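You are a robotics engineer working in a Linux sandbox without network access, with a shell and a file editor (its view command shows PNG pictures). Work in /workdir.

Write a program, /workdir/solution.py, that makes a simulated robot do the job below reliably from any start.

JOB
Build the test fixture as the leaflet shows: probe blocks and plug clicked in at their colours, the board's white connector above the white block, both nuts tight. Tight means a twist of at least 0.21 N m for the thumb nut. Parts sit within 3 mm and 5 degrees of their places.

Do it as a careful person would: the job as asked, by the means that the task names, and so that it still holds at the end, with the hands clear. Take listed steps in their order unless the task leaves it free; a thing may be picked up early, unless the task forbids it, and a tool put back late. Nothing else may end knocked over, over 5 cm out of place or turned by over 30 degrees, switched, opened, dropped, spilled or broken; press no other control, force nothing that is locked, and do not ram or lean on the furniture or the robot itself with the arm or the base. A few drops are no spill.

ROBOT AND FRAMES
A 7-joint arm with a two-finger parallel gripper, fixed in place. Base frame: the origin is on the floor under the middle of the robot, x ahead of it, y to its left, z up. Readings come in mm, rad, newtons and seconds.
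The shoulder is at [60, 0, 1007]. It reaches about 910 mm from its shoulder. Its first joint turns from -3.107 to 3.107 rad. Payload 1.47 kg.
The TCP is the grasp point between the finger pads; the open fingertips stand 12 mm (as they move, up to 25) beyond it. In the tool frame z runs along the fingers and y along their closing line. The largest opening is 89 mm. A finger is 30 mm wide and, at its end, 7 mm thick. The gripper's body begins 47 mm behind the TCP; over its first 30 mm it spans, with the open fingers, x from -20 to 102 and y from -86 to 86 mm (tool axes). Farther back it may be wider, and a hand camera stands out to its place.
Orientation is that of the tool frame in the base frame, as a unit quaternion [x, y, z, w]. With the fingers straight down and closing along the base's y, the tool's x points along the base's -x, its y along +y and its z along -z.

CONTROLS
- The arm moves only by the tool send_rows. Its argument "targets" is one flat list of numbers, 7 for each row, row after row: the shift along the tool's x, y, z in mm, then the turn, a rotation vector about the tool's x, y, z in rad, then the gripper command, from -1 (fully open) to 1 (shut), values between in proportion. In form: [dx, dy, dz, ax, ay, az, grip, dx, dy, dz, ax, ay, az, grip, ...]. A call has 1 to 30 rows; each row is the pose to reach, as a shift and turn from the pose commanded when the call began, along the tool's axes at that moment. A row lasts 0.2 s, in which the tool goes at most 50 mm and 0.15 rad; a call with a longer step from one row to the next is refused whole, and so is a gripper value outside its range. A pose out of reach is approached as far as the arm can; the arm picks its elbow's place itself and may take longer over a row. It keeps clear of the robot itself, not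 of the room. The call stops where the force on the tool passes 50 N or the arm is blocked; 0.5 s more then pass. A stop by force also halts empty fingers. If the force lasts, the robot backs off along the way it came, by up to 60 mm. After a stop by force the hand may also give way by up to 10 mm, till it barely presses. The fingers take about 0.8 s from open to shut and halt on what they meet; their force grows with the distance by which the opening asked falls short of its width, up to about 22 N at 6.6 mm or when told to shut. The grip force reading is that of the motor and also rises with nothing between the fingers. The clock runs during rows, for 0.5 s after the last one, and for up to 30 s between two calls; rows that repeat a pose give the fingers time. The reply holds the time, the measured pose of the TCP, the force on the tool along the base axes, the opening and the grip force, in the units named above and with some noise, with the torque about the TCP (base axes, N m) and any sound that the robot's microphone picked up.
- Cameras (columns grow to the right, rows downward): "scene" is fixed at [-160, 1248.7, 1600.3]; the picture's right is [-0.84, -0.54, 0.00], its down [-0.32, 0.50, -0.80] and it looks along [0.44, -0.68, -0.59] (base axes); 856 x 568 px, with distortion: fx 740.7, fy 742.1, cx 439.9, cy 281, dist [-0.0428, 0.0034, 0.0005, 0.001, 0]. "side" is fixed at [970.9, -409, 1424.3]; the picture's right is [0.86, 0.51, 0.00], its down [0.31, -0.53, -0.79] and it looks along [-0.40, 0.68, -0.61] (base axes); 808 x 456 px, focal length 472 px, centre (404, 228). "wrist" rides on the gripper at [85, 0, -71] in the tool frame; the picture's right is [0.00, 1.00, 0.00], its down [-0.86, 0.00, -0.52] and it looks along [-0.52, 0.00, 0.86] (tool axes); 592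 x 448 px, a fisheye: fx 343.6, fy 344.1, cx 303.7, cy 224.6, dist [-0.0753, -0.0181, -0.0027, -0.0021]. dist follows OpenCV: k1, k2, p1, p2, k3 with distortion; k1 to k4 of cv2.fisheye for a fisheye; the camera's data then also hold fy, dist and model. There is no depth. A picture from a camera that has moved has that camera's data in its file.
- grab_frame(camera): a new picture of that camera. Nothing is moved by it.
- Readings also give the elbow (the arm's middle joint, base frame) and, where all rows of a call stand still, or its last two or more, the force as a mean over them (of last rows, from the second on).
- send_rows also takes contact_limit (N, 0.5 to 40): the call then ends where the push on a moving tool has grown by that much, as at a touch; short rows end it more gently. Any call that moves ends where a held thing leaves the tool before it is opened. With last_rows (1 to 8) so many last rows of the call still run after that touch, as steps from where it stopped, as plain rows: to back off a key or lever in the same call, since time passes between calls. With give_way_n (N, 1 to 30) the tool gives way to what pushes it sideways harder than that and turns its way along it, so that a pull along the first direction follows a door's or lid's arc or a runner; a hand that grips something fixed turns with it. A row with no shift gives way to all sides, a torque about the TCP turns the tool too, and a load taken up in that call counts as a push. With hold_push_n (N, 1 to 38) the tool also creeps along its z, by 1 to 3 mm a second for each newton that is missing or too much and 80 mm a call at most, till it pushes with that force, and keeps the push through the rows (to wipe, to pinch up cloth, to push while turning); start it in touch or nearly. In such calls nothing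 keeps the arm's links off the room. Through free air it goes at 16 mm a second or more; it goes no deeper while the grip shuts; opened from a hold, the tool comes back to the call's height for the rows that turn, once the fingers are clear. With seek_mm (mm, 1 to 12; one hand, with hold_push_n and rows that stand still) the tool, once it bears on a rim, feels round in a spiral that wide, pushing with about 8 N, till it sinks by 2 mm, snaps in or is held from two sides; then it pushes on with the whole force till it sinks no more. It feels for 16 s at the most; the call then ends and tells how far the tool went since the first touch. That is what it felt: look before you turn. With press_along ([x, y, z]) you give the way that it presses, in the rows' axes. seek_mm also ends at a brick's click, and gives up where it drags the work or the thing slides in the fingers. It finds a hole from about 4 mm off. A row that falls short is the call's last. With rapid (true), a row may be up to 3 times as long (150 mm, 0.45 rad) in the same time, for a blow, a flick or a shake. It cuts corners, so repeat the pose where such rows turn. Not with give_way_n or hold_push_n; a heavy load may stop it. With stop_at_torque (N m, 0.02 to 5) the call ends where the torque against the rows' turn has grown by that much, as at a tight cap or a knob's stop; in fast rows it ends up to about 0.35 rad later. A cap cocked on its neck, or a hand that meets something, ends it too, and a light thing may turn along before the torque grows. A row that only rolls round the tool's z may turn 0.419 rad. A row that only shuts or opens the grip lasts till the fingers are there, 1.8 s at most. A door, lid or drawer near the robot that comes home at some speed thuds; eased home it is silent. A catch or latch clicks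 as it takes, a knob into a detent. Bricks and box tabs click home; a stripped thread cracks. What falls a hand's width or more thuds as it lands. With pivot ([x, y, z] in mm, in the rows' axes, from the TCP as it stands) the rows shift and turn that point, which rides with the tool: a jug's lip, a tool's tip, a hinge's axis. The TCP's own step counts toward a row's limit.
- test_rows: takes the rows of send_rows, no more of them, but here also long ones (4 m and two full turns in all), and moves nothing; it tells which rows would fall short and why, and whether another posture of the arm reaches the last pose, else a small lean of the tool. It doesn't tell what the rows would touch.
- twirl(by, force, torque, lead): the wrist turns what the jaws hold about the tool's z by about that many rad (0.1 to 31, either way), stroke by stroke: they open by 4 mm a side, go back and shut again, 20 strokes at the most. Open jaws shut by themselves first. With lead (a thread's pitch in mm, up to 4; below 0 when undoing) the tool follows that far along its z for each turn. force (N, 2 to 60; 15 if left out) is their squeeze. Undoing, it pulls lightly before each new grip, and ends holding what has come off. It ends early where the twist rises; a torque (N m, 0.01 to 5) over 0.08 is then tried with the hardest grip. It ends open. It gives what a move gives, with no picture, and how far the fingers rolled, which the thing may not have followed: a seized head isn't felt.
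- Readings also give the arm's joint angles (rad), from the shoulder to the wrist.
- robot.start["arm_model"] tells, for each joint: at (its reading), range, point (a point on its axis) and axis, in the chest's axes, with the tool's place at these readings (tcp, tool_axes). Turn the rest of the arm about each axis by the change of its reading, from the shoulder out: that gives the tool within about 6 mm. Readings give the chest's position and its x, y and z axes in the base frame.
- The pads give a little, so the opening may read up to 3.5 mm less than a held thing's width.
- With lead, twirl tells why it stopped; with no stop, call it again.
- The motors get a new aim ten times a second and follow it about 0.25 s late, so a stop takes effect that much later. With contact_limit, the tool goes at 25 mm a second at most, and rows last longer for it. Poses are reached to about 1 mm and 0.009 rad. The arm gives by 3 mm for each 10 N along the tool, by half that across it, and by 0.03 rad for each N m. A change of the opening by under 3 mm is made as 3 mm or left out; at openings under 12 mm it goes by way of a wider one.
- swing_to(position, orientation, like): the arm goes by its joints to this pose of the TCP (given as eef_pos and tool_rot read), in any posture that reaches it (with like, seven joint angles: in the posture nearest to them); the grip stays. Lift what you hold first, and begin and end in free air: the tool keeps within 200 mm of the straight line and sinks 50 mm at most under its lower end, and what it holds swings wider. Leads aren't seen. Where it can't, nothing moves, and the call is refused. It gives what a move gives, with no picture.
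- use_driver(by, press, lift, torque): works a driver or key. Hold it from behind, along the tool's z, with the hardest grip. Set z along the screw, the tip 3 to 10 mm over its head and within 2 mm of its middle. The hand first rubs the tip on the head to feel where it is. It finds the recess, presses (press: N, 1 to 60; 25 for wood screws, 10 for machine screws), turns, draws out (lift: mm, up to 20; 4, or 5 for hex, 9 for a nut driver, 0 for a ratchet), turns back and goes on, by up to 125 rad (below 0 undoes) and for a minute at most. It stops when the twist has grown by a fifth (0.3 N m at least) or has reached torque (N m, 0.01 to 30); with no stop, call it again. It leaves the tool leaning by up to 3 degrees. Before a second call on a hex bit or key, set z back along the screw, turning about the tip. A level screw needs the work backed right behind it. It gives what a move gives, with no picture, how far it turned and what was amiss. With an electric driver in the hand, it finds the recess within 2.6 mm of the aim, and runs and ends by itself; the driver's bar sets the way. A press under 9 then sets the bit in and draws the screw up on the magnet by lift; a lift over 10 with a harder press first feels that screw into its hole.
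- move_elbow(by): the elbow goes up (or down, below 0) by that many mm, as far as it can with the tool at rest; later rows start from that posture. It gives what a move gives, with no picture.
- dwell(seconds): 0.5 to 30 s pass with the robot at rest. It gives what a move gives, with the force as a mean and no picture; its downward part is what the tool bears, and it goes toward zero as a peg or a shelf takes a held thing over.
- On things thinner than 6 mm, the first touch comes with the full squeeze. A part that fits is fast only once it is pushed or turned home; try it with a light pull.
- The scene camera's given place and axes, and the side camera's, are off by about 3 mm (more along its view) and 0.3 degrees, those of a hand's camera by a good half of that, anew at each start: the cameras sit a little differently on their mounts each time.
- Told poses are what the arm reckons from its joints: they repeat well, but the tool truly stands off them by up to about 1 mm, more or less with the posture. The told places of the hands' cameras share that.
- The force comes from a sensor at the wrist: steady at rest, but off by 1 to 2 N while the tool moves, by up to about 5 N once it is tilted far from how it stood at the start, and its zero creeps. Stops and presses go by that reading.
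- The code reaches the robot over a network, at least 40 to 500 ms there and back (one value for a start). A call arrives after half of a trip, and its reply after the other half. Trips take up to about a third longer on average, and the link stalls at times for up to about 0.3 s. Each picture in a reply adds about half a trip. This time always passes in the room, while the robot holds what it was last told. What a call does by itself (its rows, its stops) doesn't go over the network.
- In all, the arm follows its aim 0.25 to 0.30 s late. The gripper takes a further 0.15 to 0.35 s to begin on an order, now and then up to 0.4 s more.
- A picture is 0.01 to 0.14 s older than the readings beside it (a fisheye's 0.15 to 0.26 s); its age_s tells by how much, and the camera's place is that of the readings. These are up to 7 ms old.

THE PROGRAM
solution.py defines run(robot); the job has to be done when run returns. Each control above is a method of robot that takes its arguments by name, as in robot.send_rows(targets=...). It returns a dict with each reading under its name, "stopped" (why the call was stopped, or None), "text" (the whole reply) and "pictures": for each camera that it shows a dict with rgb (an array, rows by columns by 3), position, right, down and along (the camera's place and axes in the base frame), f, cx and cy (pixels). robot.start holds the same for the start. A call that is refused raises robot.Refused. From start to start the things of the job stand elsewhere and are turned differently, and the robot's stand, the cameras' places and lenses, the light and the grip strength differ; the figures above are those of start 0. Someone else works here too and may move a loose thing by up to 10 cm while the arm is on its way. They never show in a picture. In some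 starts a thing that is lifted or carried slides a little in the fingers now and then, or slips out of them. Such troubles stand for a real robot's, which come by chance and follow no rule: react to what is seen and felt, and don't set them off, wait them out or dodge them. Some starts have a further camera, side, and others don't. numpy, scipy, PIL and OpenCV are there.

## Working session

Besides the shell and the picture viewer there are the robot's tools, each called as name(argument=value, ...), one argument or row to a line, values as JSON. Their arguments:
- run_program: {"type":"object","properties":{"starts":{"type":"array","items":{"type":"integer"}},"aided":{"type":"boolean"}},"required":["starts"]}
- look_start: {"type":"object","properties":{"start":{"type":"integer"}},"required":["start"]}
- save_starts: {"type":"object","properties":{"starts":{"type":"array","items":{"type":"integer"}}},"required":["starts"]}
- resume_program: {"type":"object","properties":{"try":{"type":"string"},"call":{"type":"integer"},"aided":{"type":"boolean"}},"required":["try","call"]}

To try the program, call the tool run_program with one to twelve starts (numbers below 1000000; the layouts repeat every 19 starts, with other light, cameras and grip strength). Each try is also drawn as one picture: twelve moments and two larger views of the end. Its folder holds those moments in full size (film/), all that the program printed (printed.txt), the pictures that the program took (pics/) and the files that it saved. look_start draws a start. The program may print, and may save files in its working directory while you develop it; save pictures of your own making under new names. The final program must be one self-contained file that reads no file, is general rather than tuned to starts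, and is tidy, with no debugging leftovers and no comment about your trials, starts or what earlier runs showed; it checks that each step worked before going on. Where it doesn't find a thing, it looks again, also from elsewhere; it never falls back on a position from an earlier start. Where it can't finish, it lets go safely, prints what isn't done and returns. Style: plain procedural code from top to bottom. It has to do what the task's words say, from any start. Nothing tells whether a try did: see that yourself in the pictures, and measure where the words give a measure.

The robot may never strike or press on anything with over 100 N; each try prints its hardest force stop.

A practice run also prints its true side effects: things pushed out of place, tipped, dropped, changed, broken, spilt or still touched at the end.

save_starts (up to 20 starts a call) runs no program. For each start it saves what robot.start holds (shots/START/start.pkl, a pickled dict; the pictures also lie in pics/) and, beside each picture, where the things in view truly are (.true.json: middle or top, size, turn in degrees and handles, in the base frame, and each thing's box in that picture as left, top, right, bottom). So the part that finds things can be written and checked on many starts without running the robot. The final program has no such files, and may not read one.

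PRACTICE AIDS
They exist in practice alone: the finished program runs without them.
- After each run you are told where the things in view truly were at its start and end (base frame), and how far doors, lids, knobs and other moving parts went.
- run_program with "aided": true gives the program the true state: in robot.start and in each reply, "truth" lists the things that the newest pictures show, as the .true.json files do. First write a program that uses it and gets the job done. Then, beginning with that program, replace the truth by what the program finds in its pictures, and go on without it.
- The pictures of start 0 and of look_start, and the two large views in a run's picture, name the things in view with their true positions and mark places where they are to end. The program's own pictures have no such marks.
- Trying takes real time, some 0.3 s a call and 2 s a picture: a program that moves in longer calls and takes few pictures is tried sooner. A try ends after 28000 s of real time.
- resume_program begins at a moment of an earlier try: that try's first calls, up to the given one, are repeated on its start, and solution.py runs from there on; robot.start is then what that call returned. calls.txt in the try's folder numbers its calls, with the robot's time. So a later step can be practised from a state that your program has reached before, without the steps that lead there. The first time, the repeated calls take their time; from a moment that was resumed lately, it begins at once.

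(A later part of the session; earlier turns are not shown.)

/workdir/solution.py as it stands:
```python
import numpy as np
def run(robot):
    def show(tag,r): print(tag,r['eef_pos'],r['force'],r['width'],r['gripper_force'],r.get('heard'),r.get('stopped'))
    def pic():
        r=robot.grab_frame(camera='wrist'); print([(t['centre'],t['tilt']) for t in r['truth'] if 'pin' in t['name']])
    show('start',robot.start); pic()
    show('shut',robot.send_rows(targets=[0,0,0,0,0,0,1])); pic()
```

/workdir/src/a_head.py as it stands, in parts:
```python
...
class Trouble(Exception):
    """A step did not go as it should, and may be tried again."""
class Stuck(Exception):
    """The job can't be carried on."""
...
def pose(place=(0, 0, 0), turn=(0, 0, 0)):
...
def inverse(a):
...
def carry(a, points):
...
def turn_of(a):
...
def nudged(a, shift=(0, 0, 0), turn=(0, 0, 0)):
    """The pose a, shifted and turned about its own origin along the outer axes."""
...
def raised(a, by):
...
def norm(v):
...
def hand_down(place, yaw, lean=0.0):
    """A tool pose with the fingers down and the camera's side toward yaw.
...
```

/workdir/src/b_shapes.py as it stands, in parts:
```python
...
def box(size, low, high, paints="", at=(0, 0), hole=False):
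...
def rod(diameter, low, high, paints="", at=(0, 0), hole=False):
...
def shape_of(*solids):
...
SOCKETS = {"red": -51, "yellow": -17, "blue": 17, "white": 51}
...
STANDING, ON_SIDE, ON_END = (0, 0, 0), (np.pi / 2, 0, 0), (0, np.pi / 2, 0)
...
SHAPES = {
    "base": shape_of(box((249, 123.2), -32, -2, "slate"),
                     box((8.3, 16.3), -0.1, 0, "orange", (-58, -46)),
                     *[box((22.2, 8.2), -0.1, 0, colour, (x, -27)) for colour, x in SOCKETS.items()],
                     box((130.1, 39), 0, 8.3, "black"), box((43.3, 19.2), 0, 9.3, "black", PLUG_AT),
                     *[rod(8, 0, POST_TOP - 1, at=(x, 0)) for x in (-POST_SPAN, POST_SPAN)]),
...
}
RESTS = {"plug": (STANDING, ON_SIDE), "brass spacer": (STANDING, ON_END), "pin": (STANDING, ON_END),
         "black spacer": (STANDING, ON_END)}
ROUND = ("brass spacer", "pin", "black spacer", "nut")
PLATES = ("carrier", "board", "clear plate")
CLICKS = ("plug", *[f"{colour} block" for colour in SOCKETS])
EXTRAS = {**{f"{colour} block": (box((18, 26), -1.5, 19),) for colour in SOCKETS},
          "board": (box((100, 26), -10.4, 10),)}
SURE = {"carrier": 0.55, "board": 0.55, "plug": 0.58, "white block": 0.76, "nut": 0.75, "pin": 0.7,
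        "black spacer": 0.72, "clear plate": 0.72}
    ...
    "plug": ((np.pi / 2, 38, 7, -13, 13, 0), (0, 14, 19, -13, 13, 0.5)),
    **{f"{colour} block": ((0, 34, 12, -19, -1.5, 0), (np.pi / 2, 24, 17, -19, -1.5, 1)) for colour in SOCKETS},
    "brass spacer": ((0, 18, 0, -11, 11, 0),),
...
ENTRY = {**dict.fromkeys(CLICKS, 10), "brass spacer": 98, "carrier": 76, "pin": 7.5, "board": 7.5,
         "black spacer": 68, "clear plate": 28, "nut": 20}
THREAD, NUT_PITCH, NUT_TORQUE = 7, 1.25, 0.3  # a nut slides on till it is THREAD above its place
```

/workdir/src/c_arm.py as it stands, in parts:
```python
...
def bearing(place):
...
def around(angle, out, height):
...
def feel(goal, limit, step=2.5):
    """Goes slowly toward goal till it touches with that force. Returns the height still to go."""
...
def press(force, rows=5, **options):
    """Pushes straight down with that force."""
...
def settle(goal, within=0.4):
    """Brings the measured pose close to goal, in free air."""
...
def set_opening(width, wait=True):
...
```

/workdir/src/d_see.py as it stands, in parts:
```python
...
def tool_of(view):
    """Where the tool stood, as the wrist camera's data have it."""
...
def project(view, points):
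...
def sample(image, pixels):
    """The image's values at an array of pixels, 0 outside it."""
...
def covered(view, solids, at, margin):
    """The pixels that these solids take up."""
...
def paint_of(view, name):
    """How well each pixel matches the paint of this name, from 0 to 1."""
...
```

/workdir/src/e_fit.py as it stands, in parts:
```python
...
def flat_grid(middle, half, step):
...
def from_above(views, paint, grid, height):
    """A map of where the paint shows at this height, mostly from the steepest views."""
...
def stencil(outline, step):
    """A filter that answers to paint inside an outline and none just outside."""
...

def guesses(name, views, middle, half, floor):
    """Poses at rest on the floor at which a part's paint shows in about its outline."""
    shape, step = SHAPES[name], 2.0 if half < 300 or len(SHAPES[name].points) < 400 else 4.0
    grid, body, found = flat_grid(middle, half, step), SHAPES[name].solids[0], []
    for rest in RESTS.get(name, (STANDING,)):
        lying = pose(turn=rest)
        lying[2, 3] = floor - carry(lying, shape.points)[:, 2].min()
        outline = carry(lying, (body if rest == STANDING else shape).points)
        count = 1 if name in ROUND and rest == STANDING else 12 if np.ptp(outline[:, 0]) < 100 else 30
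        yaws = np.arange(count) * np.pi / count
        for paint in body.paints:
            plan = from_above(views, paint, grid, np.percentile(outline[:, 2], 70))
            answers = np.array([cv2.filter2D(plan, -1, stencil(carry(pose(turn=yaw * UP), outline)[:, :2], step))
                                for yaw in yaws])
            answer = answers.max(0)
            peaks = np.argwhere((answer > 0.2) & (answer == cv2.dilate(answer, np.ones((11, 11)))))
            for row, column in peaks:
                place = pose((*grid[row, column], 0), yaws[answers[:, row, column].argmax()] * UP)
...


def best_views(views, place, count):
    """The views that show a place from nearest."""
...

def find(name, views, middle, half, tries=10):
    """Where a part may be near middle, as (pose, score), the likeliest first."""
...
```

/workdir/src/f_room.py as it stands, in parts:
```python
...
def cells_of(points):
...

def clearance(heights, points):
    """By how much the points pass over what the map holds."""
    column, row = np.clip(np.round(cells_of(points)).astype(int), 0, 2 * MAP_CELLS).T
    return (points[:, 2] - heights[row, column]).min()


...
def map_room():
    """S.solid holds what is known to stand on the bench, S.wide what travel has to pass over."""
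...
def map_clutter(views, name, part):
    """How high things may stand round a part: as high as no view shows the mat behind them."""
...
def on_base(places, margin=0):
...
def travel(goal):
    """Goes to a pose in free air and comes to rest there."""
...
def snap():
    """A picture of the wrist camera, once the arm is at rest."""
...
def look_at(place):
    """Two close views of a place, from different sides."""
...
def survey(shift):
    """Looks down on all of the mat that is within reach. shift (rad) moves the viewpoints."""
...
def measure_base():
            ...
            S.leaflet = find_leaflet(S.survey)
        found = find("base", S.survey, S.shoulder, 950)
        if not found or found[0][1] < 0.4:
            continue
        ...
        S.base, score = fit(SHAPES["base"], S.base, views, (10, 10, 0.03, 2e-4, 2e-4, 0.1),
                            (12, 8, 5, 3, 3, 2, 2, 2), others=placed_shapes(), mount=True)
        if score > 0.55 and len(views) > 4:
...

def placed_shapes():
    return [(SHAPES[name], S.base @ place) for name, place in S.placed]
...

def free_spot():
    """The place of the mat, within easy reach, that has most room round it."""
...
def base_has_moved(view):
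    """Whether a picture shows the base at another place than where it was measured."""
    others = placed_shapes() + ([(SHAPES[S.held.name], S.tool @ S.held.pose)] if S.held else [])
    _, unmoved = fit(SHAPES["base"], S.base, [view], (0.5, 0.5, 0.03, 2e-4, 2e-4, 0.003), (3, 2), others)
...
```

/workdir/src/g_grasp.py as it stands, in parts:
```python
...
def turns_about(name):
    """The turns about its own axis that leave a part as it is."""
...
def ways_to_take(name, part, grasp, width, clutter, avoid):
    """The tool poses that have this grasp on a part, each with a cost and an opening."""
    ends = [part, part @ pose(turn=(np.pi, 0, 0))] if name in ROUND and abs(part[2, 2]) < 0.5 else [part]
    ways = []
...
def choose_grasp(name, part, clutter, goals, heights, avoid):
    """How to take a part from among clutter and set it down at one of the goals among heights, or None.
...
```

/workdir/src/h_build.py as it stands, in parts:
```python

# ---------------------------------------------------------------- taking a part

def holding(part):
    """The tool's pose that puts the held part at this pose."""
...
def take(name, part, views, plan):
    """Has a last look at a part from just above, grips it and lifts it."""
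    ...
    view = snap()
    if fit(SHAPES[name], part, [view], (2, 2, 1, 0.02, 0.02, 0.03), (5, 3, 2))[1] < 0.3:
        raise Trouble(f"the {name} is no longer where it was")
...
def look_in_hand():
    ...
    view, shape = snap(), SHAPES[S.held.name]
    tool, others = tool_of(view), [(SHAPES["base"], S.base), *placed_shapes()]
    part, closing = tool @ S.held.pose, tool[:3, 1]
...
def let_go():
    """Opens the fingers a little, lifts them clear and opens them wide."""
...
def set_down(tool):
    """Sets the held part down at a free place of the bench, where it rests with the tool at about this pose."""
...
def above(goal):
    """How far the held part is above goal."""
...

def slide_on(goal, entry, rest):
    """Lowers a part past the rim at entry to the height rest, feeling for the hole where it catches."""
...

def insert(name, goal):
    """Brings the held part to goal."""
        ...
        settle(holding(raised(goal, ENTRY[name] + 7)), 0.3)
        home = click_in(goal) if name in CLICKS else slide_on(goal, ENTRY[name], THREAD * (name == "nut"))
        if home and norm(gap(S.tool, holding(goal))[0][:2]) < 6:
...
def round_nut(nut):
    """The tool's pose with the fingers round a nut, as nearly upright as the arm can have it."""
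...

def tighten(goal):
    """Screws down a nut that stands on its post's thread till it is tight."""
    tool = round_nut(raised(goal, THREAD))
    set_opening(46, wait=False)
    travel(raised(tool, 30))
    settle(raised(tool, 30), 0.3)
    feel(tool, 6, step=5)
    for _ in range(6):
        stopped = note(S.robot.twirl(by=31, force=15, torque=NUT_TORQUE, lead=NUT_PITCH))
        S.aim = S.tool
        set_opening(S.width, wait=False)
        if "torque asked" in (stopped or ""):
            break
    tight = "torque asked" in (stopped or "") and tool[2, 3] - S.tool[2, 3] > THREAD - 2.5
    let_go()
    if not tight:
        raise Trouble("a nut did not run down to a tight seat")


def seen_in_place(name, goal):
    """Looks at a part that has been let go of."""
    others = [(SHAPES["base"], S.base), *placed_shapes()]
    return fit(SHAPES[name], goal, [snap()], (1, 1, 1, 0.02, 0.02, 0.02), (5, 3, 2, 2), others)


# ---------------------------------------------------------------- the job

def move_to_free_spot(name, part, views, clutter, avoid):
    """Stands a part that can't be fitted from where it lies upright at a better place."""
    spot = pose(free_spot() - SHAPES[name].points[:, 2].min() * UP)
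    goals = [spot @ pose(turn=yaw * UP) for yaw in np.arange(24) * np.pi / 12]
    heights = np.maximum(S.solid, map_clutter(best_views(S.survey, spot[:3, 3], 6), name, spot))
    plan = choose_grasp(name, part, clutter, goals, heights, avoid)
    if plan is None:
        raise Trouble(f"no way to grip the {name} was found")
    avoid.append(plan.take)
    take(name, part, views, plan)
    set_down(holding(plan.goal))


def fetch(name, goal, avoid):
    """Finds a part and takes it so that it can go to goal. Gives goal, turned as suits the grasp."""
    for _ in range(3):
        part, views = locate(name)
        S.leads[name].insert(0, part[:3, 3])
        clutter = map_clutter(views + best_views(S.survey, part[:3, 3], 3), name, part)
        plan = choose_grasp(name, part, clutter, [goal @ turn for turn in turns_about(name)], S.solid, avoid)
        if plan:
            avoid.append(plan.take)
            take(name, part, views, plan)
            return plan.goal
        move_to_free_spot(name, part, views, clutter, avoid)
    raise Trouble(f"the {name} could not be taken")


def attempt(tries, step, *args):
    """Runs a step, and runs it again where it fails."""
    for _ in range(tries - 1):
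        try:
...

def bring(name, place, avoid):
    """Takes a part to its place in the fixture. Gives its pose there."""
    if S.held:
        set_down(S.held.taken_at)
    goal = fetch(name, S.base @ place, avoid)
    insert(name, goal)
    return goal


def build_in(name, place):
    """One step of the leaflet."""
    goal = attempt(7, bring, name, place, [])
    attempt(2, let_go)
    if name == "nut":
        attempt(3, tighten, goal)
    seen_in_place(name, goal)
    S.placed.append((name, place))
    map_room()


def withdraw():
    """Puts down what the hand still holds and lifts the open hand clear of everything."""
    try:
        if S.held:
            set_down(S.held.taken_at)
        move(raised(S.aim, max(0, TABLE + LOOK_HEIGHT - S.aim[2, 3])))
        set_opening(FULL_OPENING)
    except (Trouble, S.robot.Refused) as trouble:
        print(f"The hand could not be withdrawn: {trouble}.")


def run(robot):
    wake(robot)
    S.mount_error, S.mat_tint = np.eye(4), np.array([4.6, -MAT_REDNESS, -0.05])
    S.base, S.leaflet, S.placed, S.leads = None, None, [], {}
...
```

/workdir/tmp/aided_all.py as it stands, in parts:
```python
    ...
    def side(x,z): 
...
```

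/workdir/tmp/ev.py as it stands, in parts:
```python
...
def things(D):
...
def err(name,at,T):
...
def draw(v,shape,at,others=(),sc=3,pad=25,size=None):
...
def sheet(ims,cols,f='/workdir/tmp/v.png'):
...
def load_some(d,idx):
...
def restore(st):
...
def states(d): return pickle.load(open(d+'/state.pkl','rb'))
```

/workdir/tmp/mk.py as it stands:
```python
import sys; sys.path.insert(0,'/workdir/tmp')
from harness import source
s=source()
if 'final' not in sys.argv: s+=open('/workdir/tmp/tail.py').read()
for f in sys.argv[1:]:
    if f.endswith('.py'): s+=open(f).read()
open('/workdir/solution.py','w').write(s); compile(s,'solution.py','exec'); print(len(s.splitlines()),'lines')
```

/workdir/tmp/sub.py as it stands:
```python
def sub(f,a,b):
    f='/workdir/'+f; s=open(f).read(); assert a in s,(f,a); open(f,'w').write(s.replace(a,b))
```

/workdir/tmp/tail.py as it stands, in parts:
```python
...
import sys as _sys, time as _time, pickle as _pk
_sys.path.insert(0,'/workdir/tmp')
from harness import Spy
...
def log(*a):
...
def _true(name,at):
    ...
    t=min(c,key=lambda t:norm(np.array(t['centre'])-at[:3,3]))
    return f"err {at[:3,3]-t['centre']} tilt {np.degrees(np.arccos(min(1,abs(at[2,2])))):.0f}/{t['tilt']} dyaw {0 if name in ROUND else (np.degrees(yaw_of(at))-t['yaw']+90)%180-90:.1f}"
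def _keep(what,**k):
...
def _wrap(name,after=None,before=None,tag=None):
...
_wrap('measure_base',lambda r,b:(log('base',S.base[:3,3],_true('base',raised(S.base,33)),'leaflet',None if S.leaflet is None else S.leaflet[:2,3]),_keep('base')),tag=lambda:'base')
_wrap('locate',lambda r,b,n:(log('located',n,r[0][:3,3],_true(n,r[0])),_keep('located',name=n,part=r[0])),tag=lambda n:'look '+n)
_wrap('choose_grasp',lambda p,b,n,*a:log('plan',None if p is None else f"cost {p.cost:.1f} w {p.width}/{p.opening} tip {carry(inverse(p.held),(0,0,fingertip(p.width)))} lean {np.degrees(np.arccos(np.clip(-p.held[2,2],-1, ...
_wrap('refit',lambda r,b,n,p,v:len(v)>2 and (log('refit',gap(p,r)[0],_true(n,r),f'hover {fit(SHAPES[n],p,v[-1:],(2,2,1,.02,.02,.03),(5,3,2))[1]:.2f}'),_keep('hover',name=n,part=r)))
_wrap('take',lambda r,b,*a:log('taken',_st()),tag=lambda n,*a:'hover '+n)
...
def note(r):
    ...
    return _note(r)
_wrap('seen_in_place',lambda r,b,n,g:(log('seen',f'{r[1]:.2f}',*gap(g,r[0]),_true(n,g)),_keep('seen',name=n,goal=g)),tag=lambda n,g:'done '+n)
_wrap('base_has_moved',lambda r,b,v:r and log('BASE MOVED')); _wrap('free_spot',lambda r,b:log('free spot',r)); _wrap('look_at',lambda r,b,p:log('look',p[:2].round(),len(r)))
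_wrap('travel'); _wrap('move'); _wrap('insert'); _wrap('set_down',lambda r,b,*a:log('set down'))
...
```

```bash
cd /workdir && cp -r src tmp/src_019 && cat > tmp/e.py <<'E'
import sys; sys.path.insert(0,'/workdir/tmp')
from sub import sub
def between(f,a,b,new):
    f='/workdir/'+f; s=open(f).read(); i=s.index(a); j=s.index(b,i) if b else len(s); open(f,'w').write(s[:i]+new+s[j:])
between('src/b_shapes.py','RESTS = {','ROUND = ','''LYING_PIN = shape_of(rod(12, -5, 5, "grey steel"), rod(5.5, -12.2, 12.2, "grey steel"))  # the part of it that shines
BLOCKS = tuple(f"{colour} block" for colour in SOCKETS)
# How a part may lie other than upright: when it is laid out, and after a fall.
LIES = {"brass spacer": (ON_END,), "black spacer": (ON_END,)}
TUMBLES = {**LIES, **dict.fromkeys(("plug", *BLOCKS), (ON_SIDE, ON_END)), "pin": (ON_END,),
           "nut": (ON_END, (0, np.pi / 4, 0), (0, -np.pi / 4, 0)),
           **dict.fromkeys(("carrier", "board", "clear plate"), ((0, 0.35, 0), (0, -0.35, 0), (0.7, 0, 0), (-0.7, 0, 0)))}
''')
sub('src/b_shapes.py','''CLICKS = ("plug", *[f"{colour} block" for colour in SOCKETS])
EXTRAS = {**{f"{colour} block": (box((18, 26), -1.5, 19),) for colour in SOCKETS},
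          "board": (box((100, 26), -10.4, 10),)}
''','''CLICKS = ("plug", *BLOCKS)
EXTRAS = {**dict.fromkeys(BLOCKS, (box((18, 26), -1.5, 19),)), "board": (box((100, 26), -10.4, 10),)}
# What tells which way up a part's body is: points (x, y and z values) and their paint.
TELLTALES = {**dict.fromkeys(BLOCKS, (range(-8, 9), range(-12, 13), range(3, 18, 2), "brass")),
             "nut": (range(-5, 6), range(-5, 6), (-7.5, -6, -4.5), "black")}
''')
sub('src/b_shapes.py','''    **{f"{colour} block": ((0, 34, 12, -19, -1.5, 0), (np.pi / 2, 24, 17, -19, -1.5, 1)) for colour in SOCKETS},''','''    **dict.fromkeys(BLOCKS, ((0, 34, 12, -19, -1.5, 0), (np.pi / 2, 24, 17, -19, -1.5, 1))),''')
between('src/e_fit.py','def guesses(','def best_views','''def looks(name, at):
    """The shape that a part shows at this pose."""
    return LYING_PIN if name == "pin" and abs(at[2, 2]) < 0.7 else SHAPES[name]


def guesses(name, views, middle, half, floor, rests):
    """Poses on a floor at which a part's paint shows in about its outline, each with a merit."""
    step = 2.0 if half < 300 and name not in PLATES or len(SHAPES[name].points) < 400 else 4.0
    grid, found = flat_grid(middle, half, step), []
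    for rest in rests:
        lying = pose(turn=rest)
        shape = looks(name, lying)
        lying[2, 3] = floor - carry(lying, shape.points)[:, 2].min()
        outline = carry(lying, (shape.solids[0] if abs(lying[2, 2]) > 0.5 else shape).points)
        count = 1 if name in ROUND and rest == STANDING else 12 if np.ptp(outline[:, 0]) < 100 else 30
        yaws = np.arange(count) * np.pi / count
        for paint in shape.solids[0].paints:
            plan = from_above(views, paint, grid, np.percentile(outline[:, 2], 70))
            answers = np.array([cv2.filter2D(plan, -1, stencil(carry(pose(turn=yaw * UP), outline)[:, :2], step))
                                for yaw in yaws])
            answer = answers.max(0)
            peaks = np.argwhere((answer > 0.2) & (answer == cv2.dilate(answer, np.ones((11, 11)))))
            for row, column in peaks:
                place = pose((*grid[row, column], 0), yaws[answers[:, row, column].argmax()] * UP)
                found.append((answer[row, column], place @ lying))
    return found


''')
between('src/e_fit.py','def find(',None,'''def find(name, views, guessed, loose=False, others=()):
    """Where a part may be, as (pose, score), the likeliest first. A loose one need not lie level."""
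    found = []
    spread, reaches = (20, 20, 4, 0.004, 0.004, 0.3), (8, 5, 3, 2, 2)
    if loose or name in PLATES:
        spread = (20, 20, 12, 0.15, 0.15, 0.3)
    if loose or name in PLATES or name == "base":
        reaches = (20, 14, 10, 6, 4, 3, 2, 2)
    for _, guess in sorted(guessed, key=lambda guess: -guess[0])[:24 if loose else 10]:
        showing = best_views(views, guess[:3, 3], 3)
        for half_turn in (0, np.pi) if name in ("base", "board") else (0,):
            if showing:
                start = guess @ pose(turn=half_turn * UP)
                found.append(fit(looks(name, start), start, showing, spread, reaches, others))
    found.sort(key=lambda hit: -hit[1])
    return [hit for k, hit in enumerate(found)
            if all(norm(gap(hit[0], other[0])[0][:2]) > 16 for other in found[:k])]


def right_way_up(name, part, views):
    """Of a part's pose and the one with its body turned over, the one that suits the views and the room."""
    body = SHAPES[name].solids[0]
    poses = sorted([part, part @ pose((0, 0, body.low + body.high), (np.pi, 0, 0))], key=lambda at: -at[2, 2])
    if name not in TELLTALES:
        return part if name in ("board", "clear plate") else poses[0]
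    *ranges, paint = TELLTALES[name]
    points, merits = np.array(list(product(*ranges)), float), []
    for at in poses:
        shown = [sample(paint_of(view, paint) * (1 - covered(view, [body], at, 1)),
                        project(view, carry(at, points))[None]).mean() for view in views]
        sunk = np.mean(heights_over(S.solid, carry(at, points)) < -3)
        merits.append(np.mean(shown) - sunk + 0.05 * at[2, 2])
    return poses[np.argmax(merits)]


def refit(name, part, views):
    """A loose part's pose, fitted to more views. One that about rests on the table is put right on it."""
    nearest_up = part[:3, np.abs(part[2, :3]).argmax()]
    tilt = np.cross(nearest_up * np.sign(nearest_up[2]), UP)
    level = nudged(part, turn=tilt) if norm(tilt) < 0.12 and name not in PLATES else part
    foot = carry(level, SHAPES[name].points)[:, 2].min() - TABLE
    start, play = (raised(level, -foot), 0.2) if foot < 4 else (part, 2)
    upright = name not in PLATES and np.abs(start[2, :3]).max() > 0.9999
    turn = 0.002 if upright else 0.02
    return fit(looks(name, start), start, views, (3, 3, play, turn, turn, 0.05), (4, 3, 2, 2), fixture())[0]
''')
sub('src/e_fit.py','''    step = 2.0 if half < 300 and name not in PLATES or len(SHAPES[name].points) < 400 else 4.0''','''    step = 4.0 if name in PLATES or name == "base" else 2.0''')
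sub('src/f_room.py','''def clearance(heights, points):
    """By how much the points pass over what the map holds."""
    column, row = np.clip(np.round(cells_of(points)).astype(int), 0, 2 * MAP_CELLS).T
    return (points[:, 2] - heights[row, column]).min()
''','''def heights_over(heights, points):
    """By how much each point is over what the map holds."""
    column, row = np.clip(np.round(cells_of(points)).astype(int), 0, 2 * MAP_CELLS).T
    return points[:, 2] - heights[row, column]


def clearance(heights, points):
    return heights_over(heights, points).min()
''')
sub('src/f_room.py','''        found = find("base", S.survey, S.shoulder, 950)
''','''        found = find("base", S.survey, guesses("base", S.survey, S.shoulder, 950, TABLE, [STANDING]))
''')
sub('src/f_room.py','others=placed_shapes(), mount=True','others=fixture()[1:], mount=True')
between('src/f_room.py','def placed_shapes','def free_spot','''def fixture():
    """The base and the parts built in so far, each as a shape and its pose."""
    return [(SHAPES[name], S.base @ place) for name, place in [("base", np.eye(4)), *S.placed]]


def loose_parts(name, views, middle, half, fallen):
    """Parts of this name round middle, with scores. Fallen ones may lie any way up, also on the fixture."""
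    guessed = guesses(name, views, middle, half, TABLE, [STANDING, *(TUMBLES if fallen else LIES).get(name, ())])
    guessed = [(merit, at) for merit, at in guessed if not on_base(at[:3, 3])]
    if fallen and half < 300 and on_base(middle, half):
        for floor in TABLE + np.arange(15, 140, 20):
            for merit, at in guesses(name, views, middle, half, floor, [STANDING, *TUMBLES[name]]):
                borne = name in PLATES or abs(clearance(S.solid, carry(at, SHAPES[name].points))) < 20
                guessed += [(merit, at)] * bool(borne and on_base(at[:3, 3], 20))
    return [(at, score) for at, score in find(name, views, guessed, fallen, fixture() if fallen else ())
            if np.percentile(heights_over(S.solid, carry(at, SHAPES[name].points)), 75) > 3]


def look_for(name, lead, fallen, doubt):
    """Looks closely at a place where a part may be. Gives its pose and the views, or None."""
    for _ in range(2):
        views, aside = look_at(lead), []
        for tumbled in (False, True)[:1 + fallen] if len(views) == 2 else ():
            for at, score in loose_parts(name, views, lead, 190, tumbled):
                sure = (0.5 if looks(name, at) is LYING_PIN else SURE.get(name, 0.6)) - doubt
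                if score > sure and norm((at[:3, 3] - lead)[:2]) < 45:
                    return refit(name, right_way_up(name, at, views) if fallen else at, views), views
                aside += [(score - sure, at[:3, 3])] * bool(norm((at[:3, 3] - lead)[:2]) >= 45 and score > sure - 0.15)
        if not aside:
            break
        lead = max(aside, key=lambda hit: hit[0])[1]
    return None


def locate(name, fallen):
    """The pose of a loose part of this name, and the close views that show it."""
    for shift, doubt in ((None, 0), (0.17, 0.06), (-0.08, 0.12)):
        if shift is not None:
            survey(shift)
            fallen = True
        if shift is not None or name not in S.leads:
            found = loose_parts(name, S.survey, S.shoulder, 950, False)[:4]
            if fallen:
                found += [(S.base, 0.5), *loose_parts(name, S.survey, S.shoulder, 950, True)[:3]]
            found.sort(key=lambda hit: -hit[1])
            S.leads[name] = [at[:3, 3] for k, (at, score) in enumerate(found) if score > 0.45
                             and all(norm(gap(at, other)[0]) > 20 for other, _ in found[:k])]
        while S.leads[name]:
            found = look_for(name, S.leads[name].pop(0), fallen, doubt)
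            if found:
                return found
    raise Stuck(f"no {name} was found")


''')
between('src/f_room.py','    others = placed_shapes() + (',None,'''    others = fixture()[1:] + [(SHAPES[S.held.name], S.tool @ S.held.pose)]
    _, unmoved = fit(SHAPES["base"], S.base, [view], (0.5, 0.5, 0.03, 2e-4, 2e-4, 0.003), (3, 2), others)
    if unmoved > 0.6:
        return False
    found = find("base", [view], guesses("base", [view], S.base[:3, 3], 150, TABLE, [STANDING]))
    return any(score > max(unmoved + 0.2, 0.45) and norm(gap(at, S.base)[0][:2]) > 4 for at, score in found)
''')
sub('src/g_grasp.py','''    ends = [part, part @ pose(turn=(np.pi, 0, 0))] if name in ROUND and abs(part[2, 2]) < 0.5 else [part]''',
'''    either_end = name not in TELLTALES and name not in PLATES and abs(part[2, 2]) < 0.5
    ends = [part, part @ pose(turn=(np.pi, 0, 0))] if either_end else [part]''')
f='src/h_build.py'
sub(f,'''    if fit(SHAPES[name], part, [view], (2, 2, 1, 0.02, 0.02, 0.03), (5, 3, 2))[1] < 0.3:''','''    if fit(looks(name, part), part, [view], (2, 2, 1, 0.02, 0.02, 0.03), (5, 3, 2), fixture())[1] < 0.25:''')
sub(f,'''tool, others = tool_of(view), [(SHAPES["base"], S.base), *placed_shapes()]''','''tool, others = tool_of(view), fixture()''')
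between(f,'def slide_on','def insert','''def slide_on(name, goal, entry):
    """Lowers a part past the rim that is entry above goal, feeling for the hole where it catches.

    Tells whether it got down to goal."""
    near = min(entry / 2, 5)
    feel(holding(raised(goal, max(entry - 8, -2))), 3, step=2)
    for _ in range(3):
        if above(goal) < entry - 5:
            for _ in range(2):
                if above(goal) > 1.5:
                    feel(raised(S.aim, -2 - above(goal)), 6, step=4)
        height = above(goal)
        if height < (2 if name in PLATES else near):
            return True
        press(8, seek_mm=4)
        if above(goal) > height - 1.5:
            break
    return above(goal) < near


''')
sub(f,'slide_on(goal, ENTRY[name], THREAD * (name == "nut"))','slide_on(name, goal, ENTRY[name])')
sub('src/b_shapes.py','"nut": 20}','"nut": 13}')
between(f,'def tighten','# ------------------------------------------------------------','''def tighten(goal):
    """Screws down a nut that stands on its post's thread till it is tight."""
    tool = round_nut(raised(goal, THREAD))
    set_opening(46, wait=False)
    travel(raised(tool, 30))
    settle(raised(tool, 30), 0.3)
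    feel(tool, 6, step=5)
    rolled, tight = 0, False
    while not tight and rolled < 90:
        reply = S.robot.twirl(by=31, force=15, torque=NUT_TORQUE, lead=NUT_PITCH)
        tight, rolled = "torque asked" in (note(reply) or ""), rolled + max(reply["fingers rolled"], 10)
        S.aim = S.tool
        set_opening(S.width, wait=False)
    let_go()
    if not (tight and seen_in_place("nut", goal)):
        raise Trouble("a nut did not run down to a tight seat")


def seen_in_place(name, goal):
    """Whether a part that has been let go of is at goal. Where one picture leaves doubt, it takes more."""
    views = [snap()]
    for _ in range(2):
        at, score = fit(SHAPES[name], goal, views, (1, 1, 2, 0.02, 0.02, 0.02), (8, 5, 3, 2, 2), fixture())
        shift, tilt = norm(gap(goal, at)[0]), norm(at[2, :2])
        if score > (0.2 if name == "pin" else 0.4) and shift < 2.5 and tilt < (0.02 if name in PLATES else 0.07):
            return True
        if len(views) == 1:
            views += look_at(goal[:3, 3])
    return False


''')
between(f,'def move_to_free_spot','def attempt','''def move_to_free_spot(name, part, views, clutter, avoid):
    """Moves a part that can't be fitted from where it lies to a better place, upright or else on its side."""
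    spot = free_spot()
    for rests in ([STANDING], TUMBLES[name][:2] if part[2, 2] < -0.5 and name not in PLATES else []):
        goals = [pose(spot, yaw * UP) @ pose(turn=rest) for rest in rests for yaw in np.arange(24) * np.pi / 12]
        goals = [raised(goal, TABLE - carry(goal, SHAPES[name].points)[:, 2].min()) for goal in goals]
        heights = np.maximum(S.solid, map_clutter(best_views(S.survey, spot, 6), name, pose(spot)))
        plan = choose_grasp(name, part, clutter, goals, heights, avoid)
        if plan:
            avoid.append(plan.take)
            take(name, part, views, plan)
            return set_down(holding(plan.goal))
    raise Trouble(f"no way to grip the {name} was found")


def fetch(name, goal, avoid):
    """Finds a part and takes it so that it can go to goal. Gives goal, turned as suits the grasp."""
    for _ in range(4):
        part, views = locate(name, fallen=bool(avoid))
        S.leads[name].insert(0, part[:3, 3])
        clutter = map_clutter(views + best_views(S.survey, part[:3, 3], 3), name, part)
        plan = choose_grasp(name, part, clutter, [goal @ turn for turn in turns_about(name)], S.solid, avoid)
        if plan:
            avoid.append(plan.take)
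            take(name, part, views, plan)
            return plan.goal
        move_to_free_spot(name, part, views, clutter, avoid)
    raise Trouble(f"the {name} could not be taken")


''')
between(f,'def bring','def run(','''def bring(name, place, avoid):
    """Takes a part to this place in the fixture and lets go of it."""
    if S.held:
        set_down(S.held.taken_at)
    goal = fetch(name, S.base @ place, avoid)
    insert(name, goal)
    attempt(2, let_go)
    if name not in CLICKS and not seen_in_place(name, goal):
        S.leads[name].insert(0, goal[:3, 3])
        raise Trouble(f"the {name} is not in its place")


def build_in(name, place):
    """One step of the leaflet."""
    attempt(9, bring, name, raised(place, THREAD) if name == "nut" else place, [])
    if name == "nut":
        attempt(3, tighten, S.base @ place)
    S.placed.append((name, place))
    map_room()


def withdraw():
    """Puts down what the hand still holds and takes the open hand clear of everything."""
    try:
        if S.held:
            attempt(2, set_down, S.held.taken_at)
        heading = bearing(S.aim[:3, 3])
        attempt(2, travel, hand_down(around(heading, 420, TABLE + LOOK_HEIGHT), heading))
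        set_opening(FULL_OPENING)
    except (Trouble, S.robot.Refused) as trouble:
        print(f"The hand could not be withdrawn: {trouble}.")


''')
f='tmp/tail.py'
sub(f,"lambda r,b,n:(log('located',n,r[0][:3,3],_true(n,r[0])),_keep('located',name=n,part=r[0])),tag=lambda n:'look '+n)","lambda r,b,n,fallen:(log('located',n,r[0][:3,3],_true(n,r[0]),'fallen'*fallen),_keep('located',name=n,part=r[0])),tag=lambda n,fallen:'look '+n)")
sub(f,"np.arccos(min(1,abs(at[2,2])))):.0f}/","np.arccos(np.clip(at[2,2],-1,1))):.0f}/")
sub(f,"fit(SHAPES[n],p,v[-1:]","fit(looks(n,p),p,v[-1:]")
between(f,"_wrap('seen_in_place'","_wrap('base_has_moved'","""_fit=fit
def fit(*a,**k): S.last_fit=_fit(*a,**k); return S.last_fit
_wrap('seen_in_place',lambda r,b,n,g:(log('seen',f'{S.last_fit[1]:.2f}',*gap(g,S.last_fit[0]),_true(n,g),'' if r else '!! NOT IN PLACE'),_keep('seen',name=n,goal=g)),tag=lambda n,g:'done '+n)
_wrap('look_for',lambda r,b,n,l,f,d:f and _keep('lookfor',name=n,lead=l,found=r and r[0]))
""")
E
python tmp/e.py && python tmp/mk.py && cat > tmp/t25.py <<'E'
from ev import *
import time
S.shoulder=np.array([60,0,1007.])
for d,n,calls in(('runs/019_start78','pin',(400,404)),('runs/019_start78','pin',(407,411)),('runs/019_start79','red block',(121,124))):
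    restore(states(d)[-1]); map_room()
    D=load_some(d,lambda k,m:m['call'] in calls); V=[x['v'] for x in D]; T=things(D)
    mid=(eye(V[0])[:3,3]+eye(V[1])[:3,3])/2; t=time.time()
    for at,s in loose_parts(n,V,mid,190,True)[:3]:
        at=refit(n,right_way_up(n,at,V),V); e=err(n,at,T); print(n,round(s,2),at[:3,3],e[1],at[2,:3],e[0]['tilt'])
    print(time.time()-t)
E
python tmp/t25.py
```

```text
1457 lines
pin 0.99 [497.11 267.52 812.47] [-3.89  2.52  5.47] [ 0.01 -0.01  1.  ] 0
pin 0.67 [225.61 474.19 746.85] [-7.39  5.19 -0.15] [-1. -0.  0.] 90
pin 0.57 [136.33 363.42 752.5 ] [ -96.67 -105.58    5.5 ] [-0.  0.  1.] 90
1.2711617946624756
pin 0.61 [233.52 468.35 746.86] [ 0.52 -0.65 -0.14] [-1.  0. -0.] 90
pin 0.48 [224.69 275.76 752.51] [  -8.31 -193.24    5.51] [0. 0. 1.] 90
pin 0.45 [126.22 369.72 752.5 ] [-106.78  -99.28    5.5 ] [0. 0. 1.] 90
0.6370656490325928
red block 0.89 [ 470.54 -238.43  801.17] [-1.46 -0.43  2.17] [0.2  0.03 0.98] 11
red block 0.54 [ 488.38 -241.94  782.14] [ 16.38  -3.94 -16.86] [ 0.18  0.98 -0.04] 11
red block 0.24 [ 501.24 -319.62  785.91] [ 29.24 -81.62 -13.09] [-0.06  1.    0.08] 11
0.9387068748474121
```

```bash
cd /workdir && cat >> tmp/sub.py <<'E'
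def between(f,a,b,new):
    f='/workdir/'+f; s=open(f).read(); i=s.index(a); j=s.index(b,i) if b else len(s); open(f,'w').write(s[:i]+new+s[j:])
E
cat > tmp/e.py <<'E'
import sys; sys.path.insert(0,'/workdir/tmp')
from sub import *
between('src/f_room.py','def loose_parts','def locate','''def apart(name, at):
    """Whether a part at this pose would be something else than what is known to be there."""
    twins = [S.base @ place for other, place in S.placed if other == name]
    return (np.percentile(heights_over(S.solid, carry(at, SHAPES[name].points)), 75) > 3
            and all(norm(gap(at, twin)[0]) > 15 for twin in twins))


def loose_parts(name, views, middle, half, fallen, aslant=False):
    """Parts of this name round middle, with scores.

    Fallen ones may lie on any side. Those aslant may lean on something or lie on the fixture."""
    rests = [STANDING, *(TUMBLES if aslant or fallen and name not in PLATES else LIES).get(name, ())]
    guessed = [(merit, at) for merit, at in guesses(name, views, middle, half, TABLE, rests) if not on_base(at[:3, 3])]
    for floor in TABLE + np.arange(15, 140, 20) if aslant and on_base(middle, half) else ():
        for merit, at in guesses(name, views, middle, half, floor, rests):
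            borne = name in PLATES or abs(clearance(S.solid, carry(at, SHAPES[name].points))) < 20
            if borne and on_base(at[:3, 3], 20):
                guessed.append((merit, at))
    return [(at, score) for at, score in find(name, views, guessed, aslant, fixture() if aslant else ())
            if apart(name, at)]


def look_for(name, lead, fallen, doubt):
    """Looks closely at a place where a part may be. Gives its pose and the views, or None."""
    for _ in range(2):
        views, aside = look_at(lead), []
        if len(views) < 2:
            break
        found = loose_parts(name, views, lead, 190, fallen)
        if fallen:
            found += [(at, score - 0.06) for at, score in loose_parts(name, views, lead, 190, True, True)]
        for at, score in sorted(found, key=lambda hit: -hit[1]):
            sure = (0.5 if looks(name, at) is LYING_PIN else SURE.get(name, 0.6)) - doubt
            if norm((at[:3, 3] - lead)[:2]) > 45:
                aside += [at[:3, 3]] if score > min(sure, 0.5) else []
            elif score > sure:
                return refit(name, right_way_up(name, at, views) if fallen else at, views), views
        if not aside:
            break
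        lead = aside[0]
    return None


''')
E
python tmp/e.py; sed -i 's/for at,s in loose_parts(n,V,mid,190,True)\[:3\]:/for at,s in loose_parts(n,V,mid,190,True)[:2]+loose_parts(n,V,mid,190,True,True)[:2]:/' tmp/t25.py; python tmp/t25.py
```

```text
pin 0.66 [225.03 471.17 746.85] [-7.97  2.17 -0.15] [-1.  0.  0.] 90
pin 0.59 [136.34 363.41 752.5 ] [ -96.66 -105.59    5.5 ] [-0.  0.  1.] 90
pin 0.67 [225.61 474.19 746.85] [-7.39  5.19 -0.15] [-1. -0.  0.] 90
pin 0.57 [136.33 363.42 752.5 ] [ -96.67 -105.58    5.5 ] [-0.  0.  1.] 90
1.5504446029663086
pin 0.63 [224.96 473.83 746.85] [-8.04  4.83 -0.15] [-1.  0.  0.] 90
pin 0.46 [224.63 275.65 752.5 ] [  -8.37 -193.35    5.5 ] [ 0. -0.  1.] 90
pin 0.61 [233.52 468.35 746.86] [ 0.52 -0.65 -0.14] [-1.  0. -0.] 90
pin 0.48 [224.69 275.76 752.51] [  -8.31 -193.24    5.51] [0. 0. 1.] 90
0.8937492370605469
red block 0.89 [ 470.54 -238.43  801.17] [-1.46 -0.43  2.17] [0.2  0.03 0.98] 11
red block 0.54 [ 488.38 -241.94  782.14] [ 16.38  -3.94 -16.86] [ 0.18  0.98 -0.04] 11
1.1268622875213623
```

```bash
cd /workdir && cat > tmp/t26.py <<'E'
from ev import *
S.shoulder=np.array([60,0,1007.]); ims=[]
for d,n,calls in(('runs/019_start78','pin',(400,404)),('runs/019_start78','pin',(407,411))):
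    restore(states(d)[-1]); map_room()
    D=load_some(d,lambda k,m:m['call'] in calls); V=[x['v'] for x in D]; T=things(D)
    mid=(eye(V[0])[:3,3]+eye(V[1])[:3,3])/2
    for m,g in guesses(n,V,mid,190,TABLE,[STANDING,ON_END]):
        if norm(g[:2,3]-[233,469])<20:
            a,s=fit(looks(n,g),g,V,(20,20,4,.004,.004,.3),(8,5,3,2,2)); print(round(m,2),g[:3,3],g[:3,2],a[:3,3],a[:3,2],round(s,2))
    at,s=loose_parts(n,V,mid,190,True)[0]; print(at[:3,3],s); r=refit(n,right_way_up(n,at,V),V); print(r[:3,3])
    ims+=[draw(v,looks(n,at),a,size=240,pad=12) for a in(at,r) for v in V]
sheet(ims,4)
E
python tmp/t26.py
```

```text
0.69 [235.02 468.19 752.5 ] [0. 0. 1.] [233.4  467.37 747.75] [-0. -0.  1.] 0.58
0.48 [237.02 468.19 752.5 ] [0. 0. 1.] [234.48 466.44 750.16] [ 0. -0.  1.] 0.56
0.74 [233.02 468.19 746.  ] [-0.97  0.26  0.  ] [233.47 468.13 747.32] [-0.91  0.41 -0.  ] 0.66
0.52 [233.02 468.19 746.  ] [-0.97  0.26  0.  ] [233.47 468.13 747.32] [-0.91  0.41 -0.  ] 0.66
[233.47 468.13 747.32] 0.6560400041564776
[225.03 471.17 746.85]
0.75 [233.59 468.47 752.5 ] [0. 0. 1.] [233.01 467.52 748.8 ] [-0.  0.  1.] 0.55
0.53 [235.59 468.47 752.5 ] [0. 0. 1.] [233.09 467.5  748.93] [-0.  0.  1.] 0.58
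0.75 [233.59 468.47 746.  ] [-0.97  0.26  0.  ] [233.45 468.38 747.48] [-0.9   0.44 -0.  ] 0.63
0.54 [233.59 468.47 746.  ] [-0.97  0.26  0.  ] [233.45 468.38 747.48] [-0.9   0.44 -0.  ] 0.63
[233.45 468.38 747.48] 0.6260660345660077
[224.96 473.83 746.85]
```

```bash
cd /workdir && cat > tmp/e.py <<'E'
import sys; sys.path.insert(0,'/workdir/tmp')
from sub import *
between('src/e_fit.py','def right_way_up','def refit','''def right_way_up(name, part, views):
    """Of a part's pose and the one with its body turned over, the one that suits the views and the room."""
    if name not in TELLTALES:
        return part @ pose(turn=(np.pi, 0, 0)) if part[2, 2] < 0 else part
    *ranges, paint = TELLTALES[name]
    body, points = SHAPES[name].solids[0], np.array(list(product(*ranges)), float)

    def merit(at):
        shown = [sample(paint_of(view, paint) * (1 - covered(view, [body], at, 1)),
                        project(view, carry(at, points))[None]).mean() for view in views]
        return np.mean(shown) - np.mean(heights_over(S.solid, carry(at, points)) < -3) + 0.05 * at[2, 2]
    return max(part, part @ pose((0, 0, body.low + body.high), (np.pi, 0, 0)), key=merit)


''')
E
python tmp/e.py; python tmp/t25.py
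cat > tmp/sab.py <<'E'


# ======== dev: deliberate drops
_rng=np.random.default_rng(); _DROP={}; _send=send; _take=take
def take(name,*a):
    _DROP.pop('at',None)
    k=len(S.placed)
    if 'set' not in _DROP: _DROP['set']=set(range(int(_rng.integers(3)),16,3)); log('drop set',_DROP['set'])
    r=_take(name,*a)
    if k in _DROP['set']: _DROP['set'].remove(k); _DROP['at']=_rng.uniform(0.1,1) if _rng.random()<0.65 else 1.0
    return r
def send(aims,**o):
    if S.held and 'at' in _DROP and len(aims)>3 and norm(aims[0][:2,3]-aims[-1][:2,3])>20:
        k=int(np.clip(_DROP.pop('at')*len(aims)-2,0,len(aims)-2)); back=inverse(S.aim); aims=aims[:k+4]
        g=float(np.clip(1-2*(S.width+12)/89,-1,1))
        t=[float(v) for i,aim in enumerate(aims) for v in (*(back@aim)[:3,3],*turn_of(back@aim),S.grip if i<k else g)]
        note(S.robot.send_rows(targets=t)); S.aim=S.tool; S.grip=g
        name,S.held=S.held.name,None; S.leads[name].insert(0,np.r_[S.tool[:2,3],TABLE]); log('!! DROPPED',name,S.tool[:3,3],'base',carry(inverse(S.base),S.tool[:3,3]))
        raise Trouble('dropped '+name)
    return _send(aims,**o)
_bi=build_in
def build_in(name,place):
    try: _bi(name,place)
    except (Trouble,Stuck) as t:
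        if name not in CLICKS and name!='nut': raise
        log('!! SKIPPED',name,t); print('skipped',name,t); S.placed.append((name,place))
def tighten(goal): pass
E
python tmp/mk.py tmp/sab.py
```

```text
pin 0.66 [233.38 468.17 746.86] [ 0.38 -0.83 -0.14] [-1. -0.  0.] 90
pin 0.59 [136.34 363.41 752.5 ] [ -96.66 -105.59    5.5 ] [-0.  0.  1.] 90
pin 0.67 [233.41 468.2  746.86] [ 0.41 -0.8  -0.14] [-1. -0.  0.] 90
pin 0.57 [136.33 363.42 752.5 ] [ -96.67 -105.58    5.5 ] [-0.  0.  1.] 90
1.6564383506774902
pin 0.63 [233.54 468.42 746.86] [ 0.54 -0.58 -0.14] [-1. -0.  0.] 90
pin 0.46 [224.63 275.65 752.5 ] [  -8.37 -193.35    5.5 ] [ 0. -0.  1.] 90
pin 0.61 [233.52 468.35 746.86] [ 0.52 -0.65 -0.14] [-1.  0. -0.] 90
pin 0.48 [224.69 275.76 752.51] [  -8.31 -193.24    5.51] [0. 0. 1.] 90
0.9640600681304932
red block 0.89 [ 470.54 -238.43  801.17] [-1.46 -0.43  2.17] [0.2  0.03 0.98] 11
red block 0.54 [ 488.38 -241.94  782.14] [ 16.38  -3.94 -16.86] [ 0.18  0.98 -0.04] 11
1.1299200057983398
1496 lines
```

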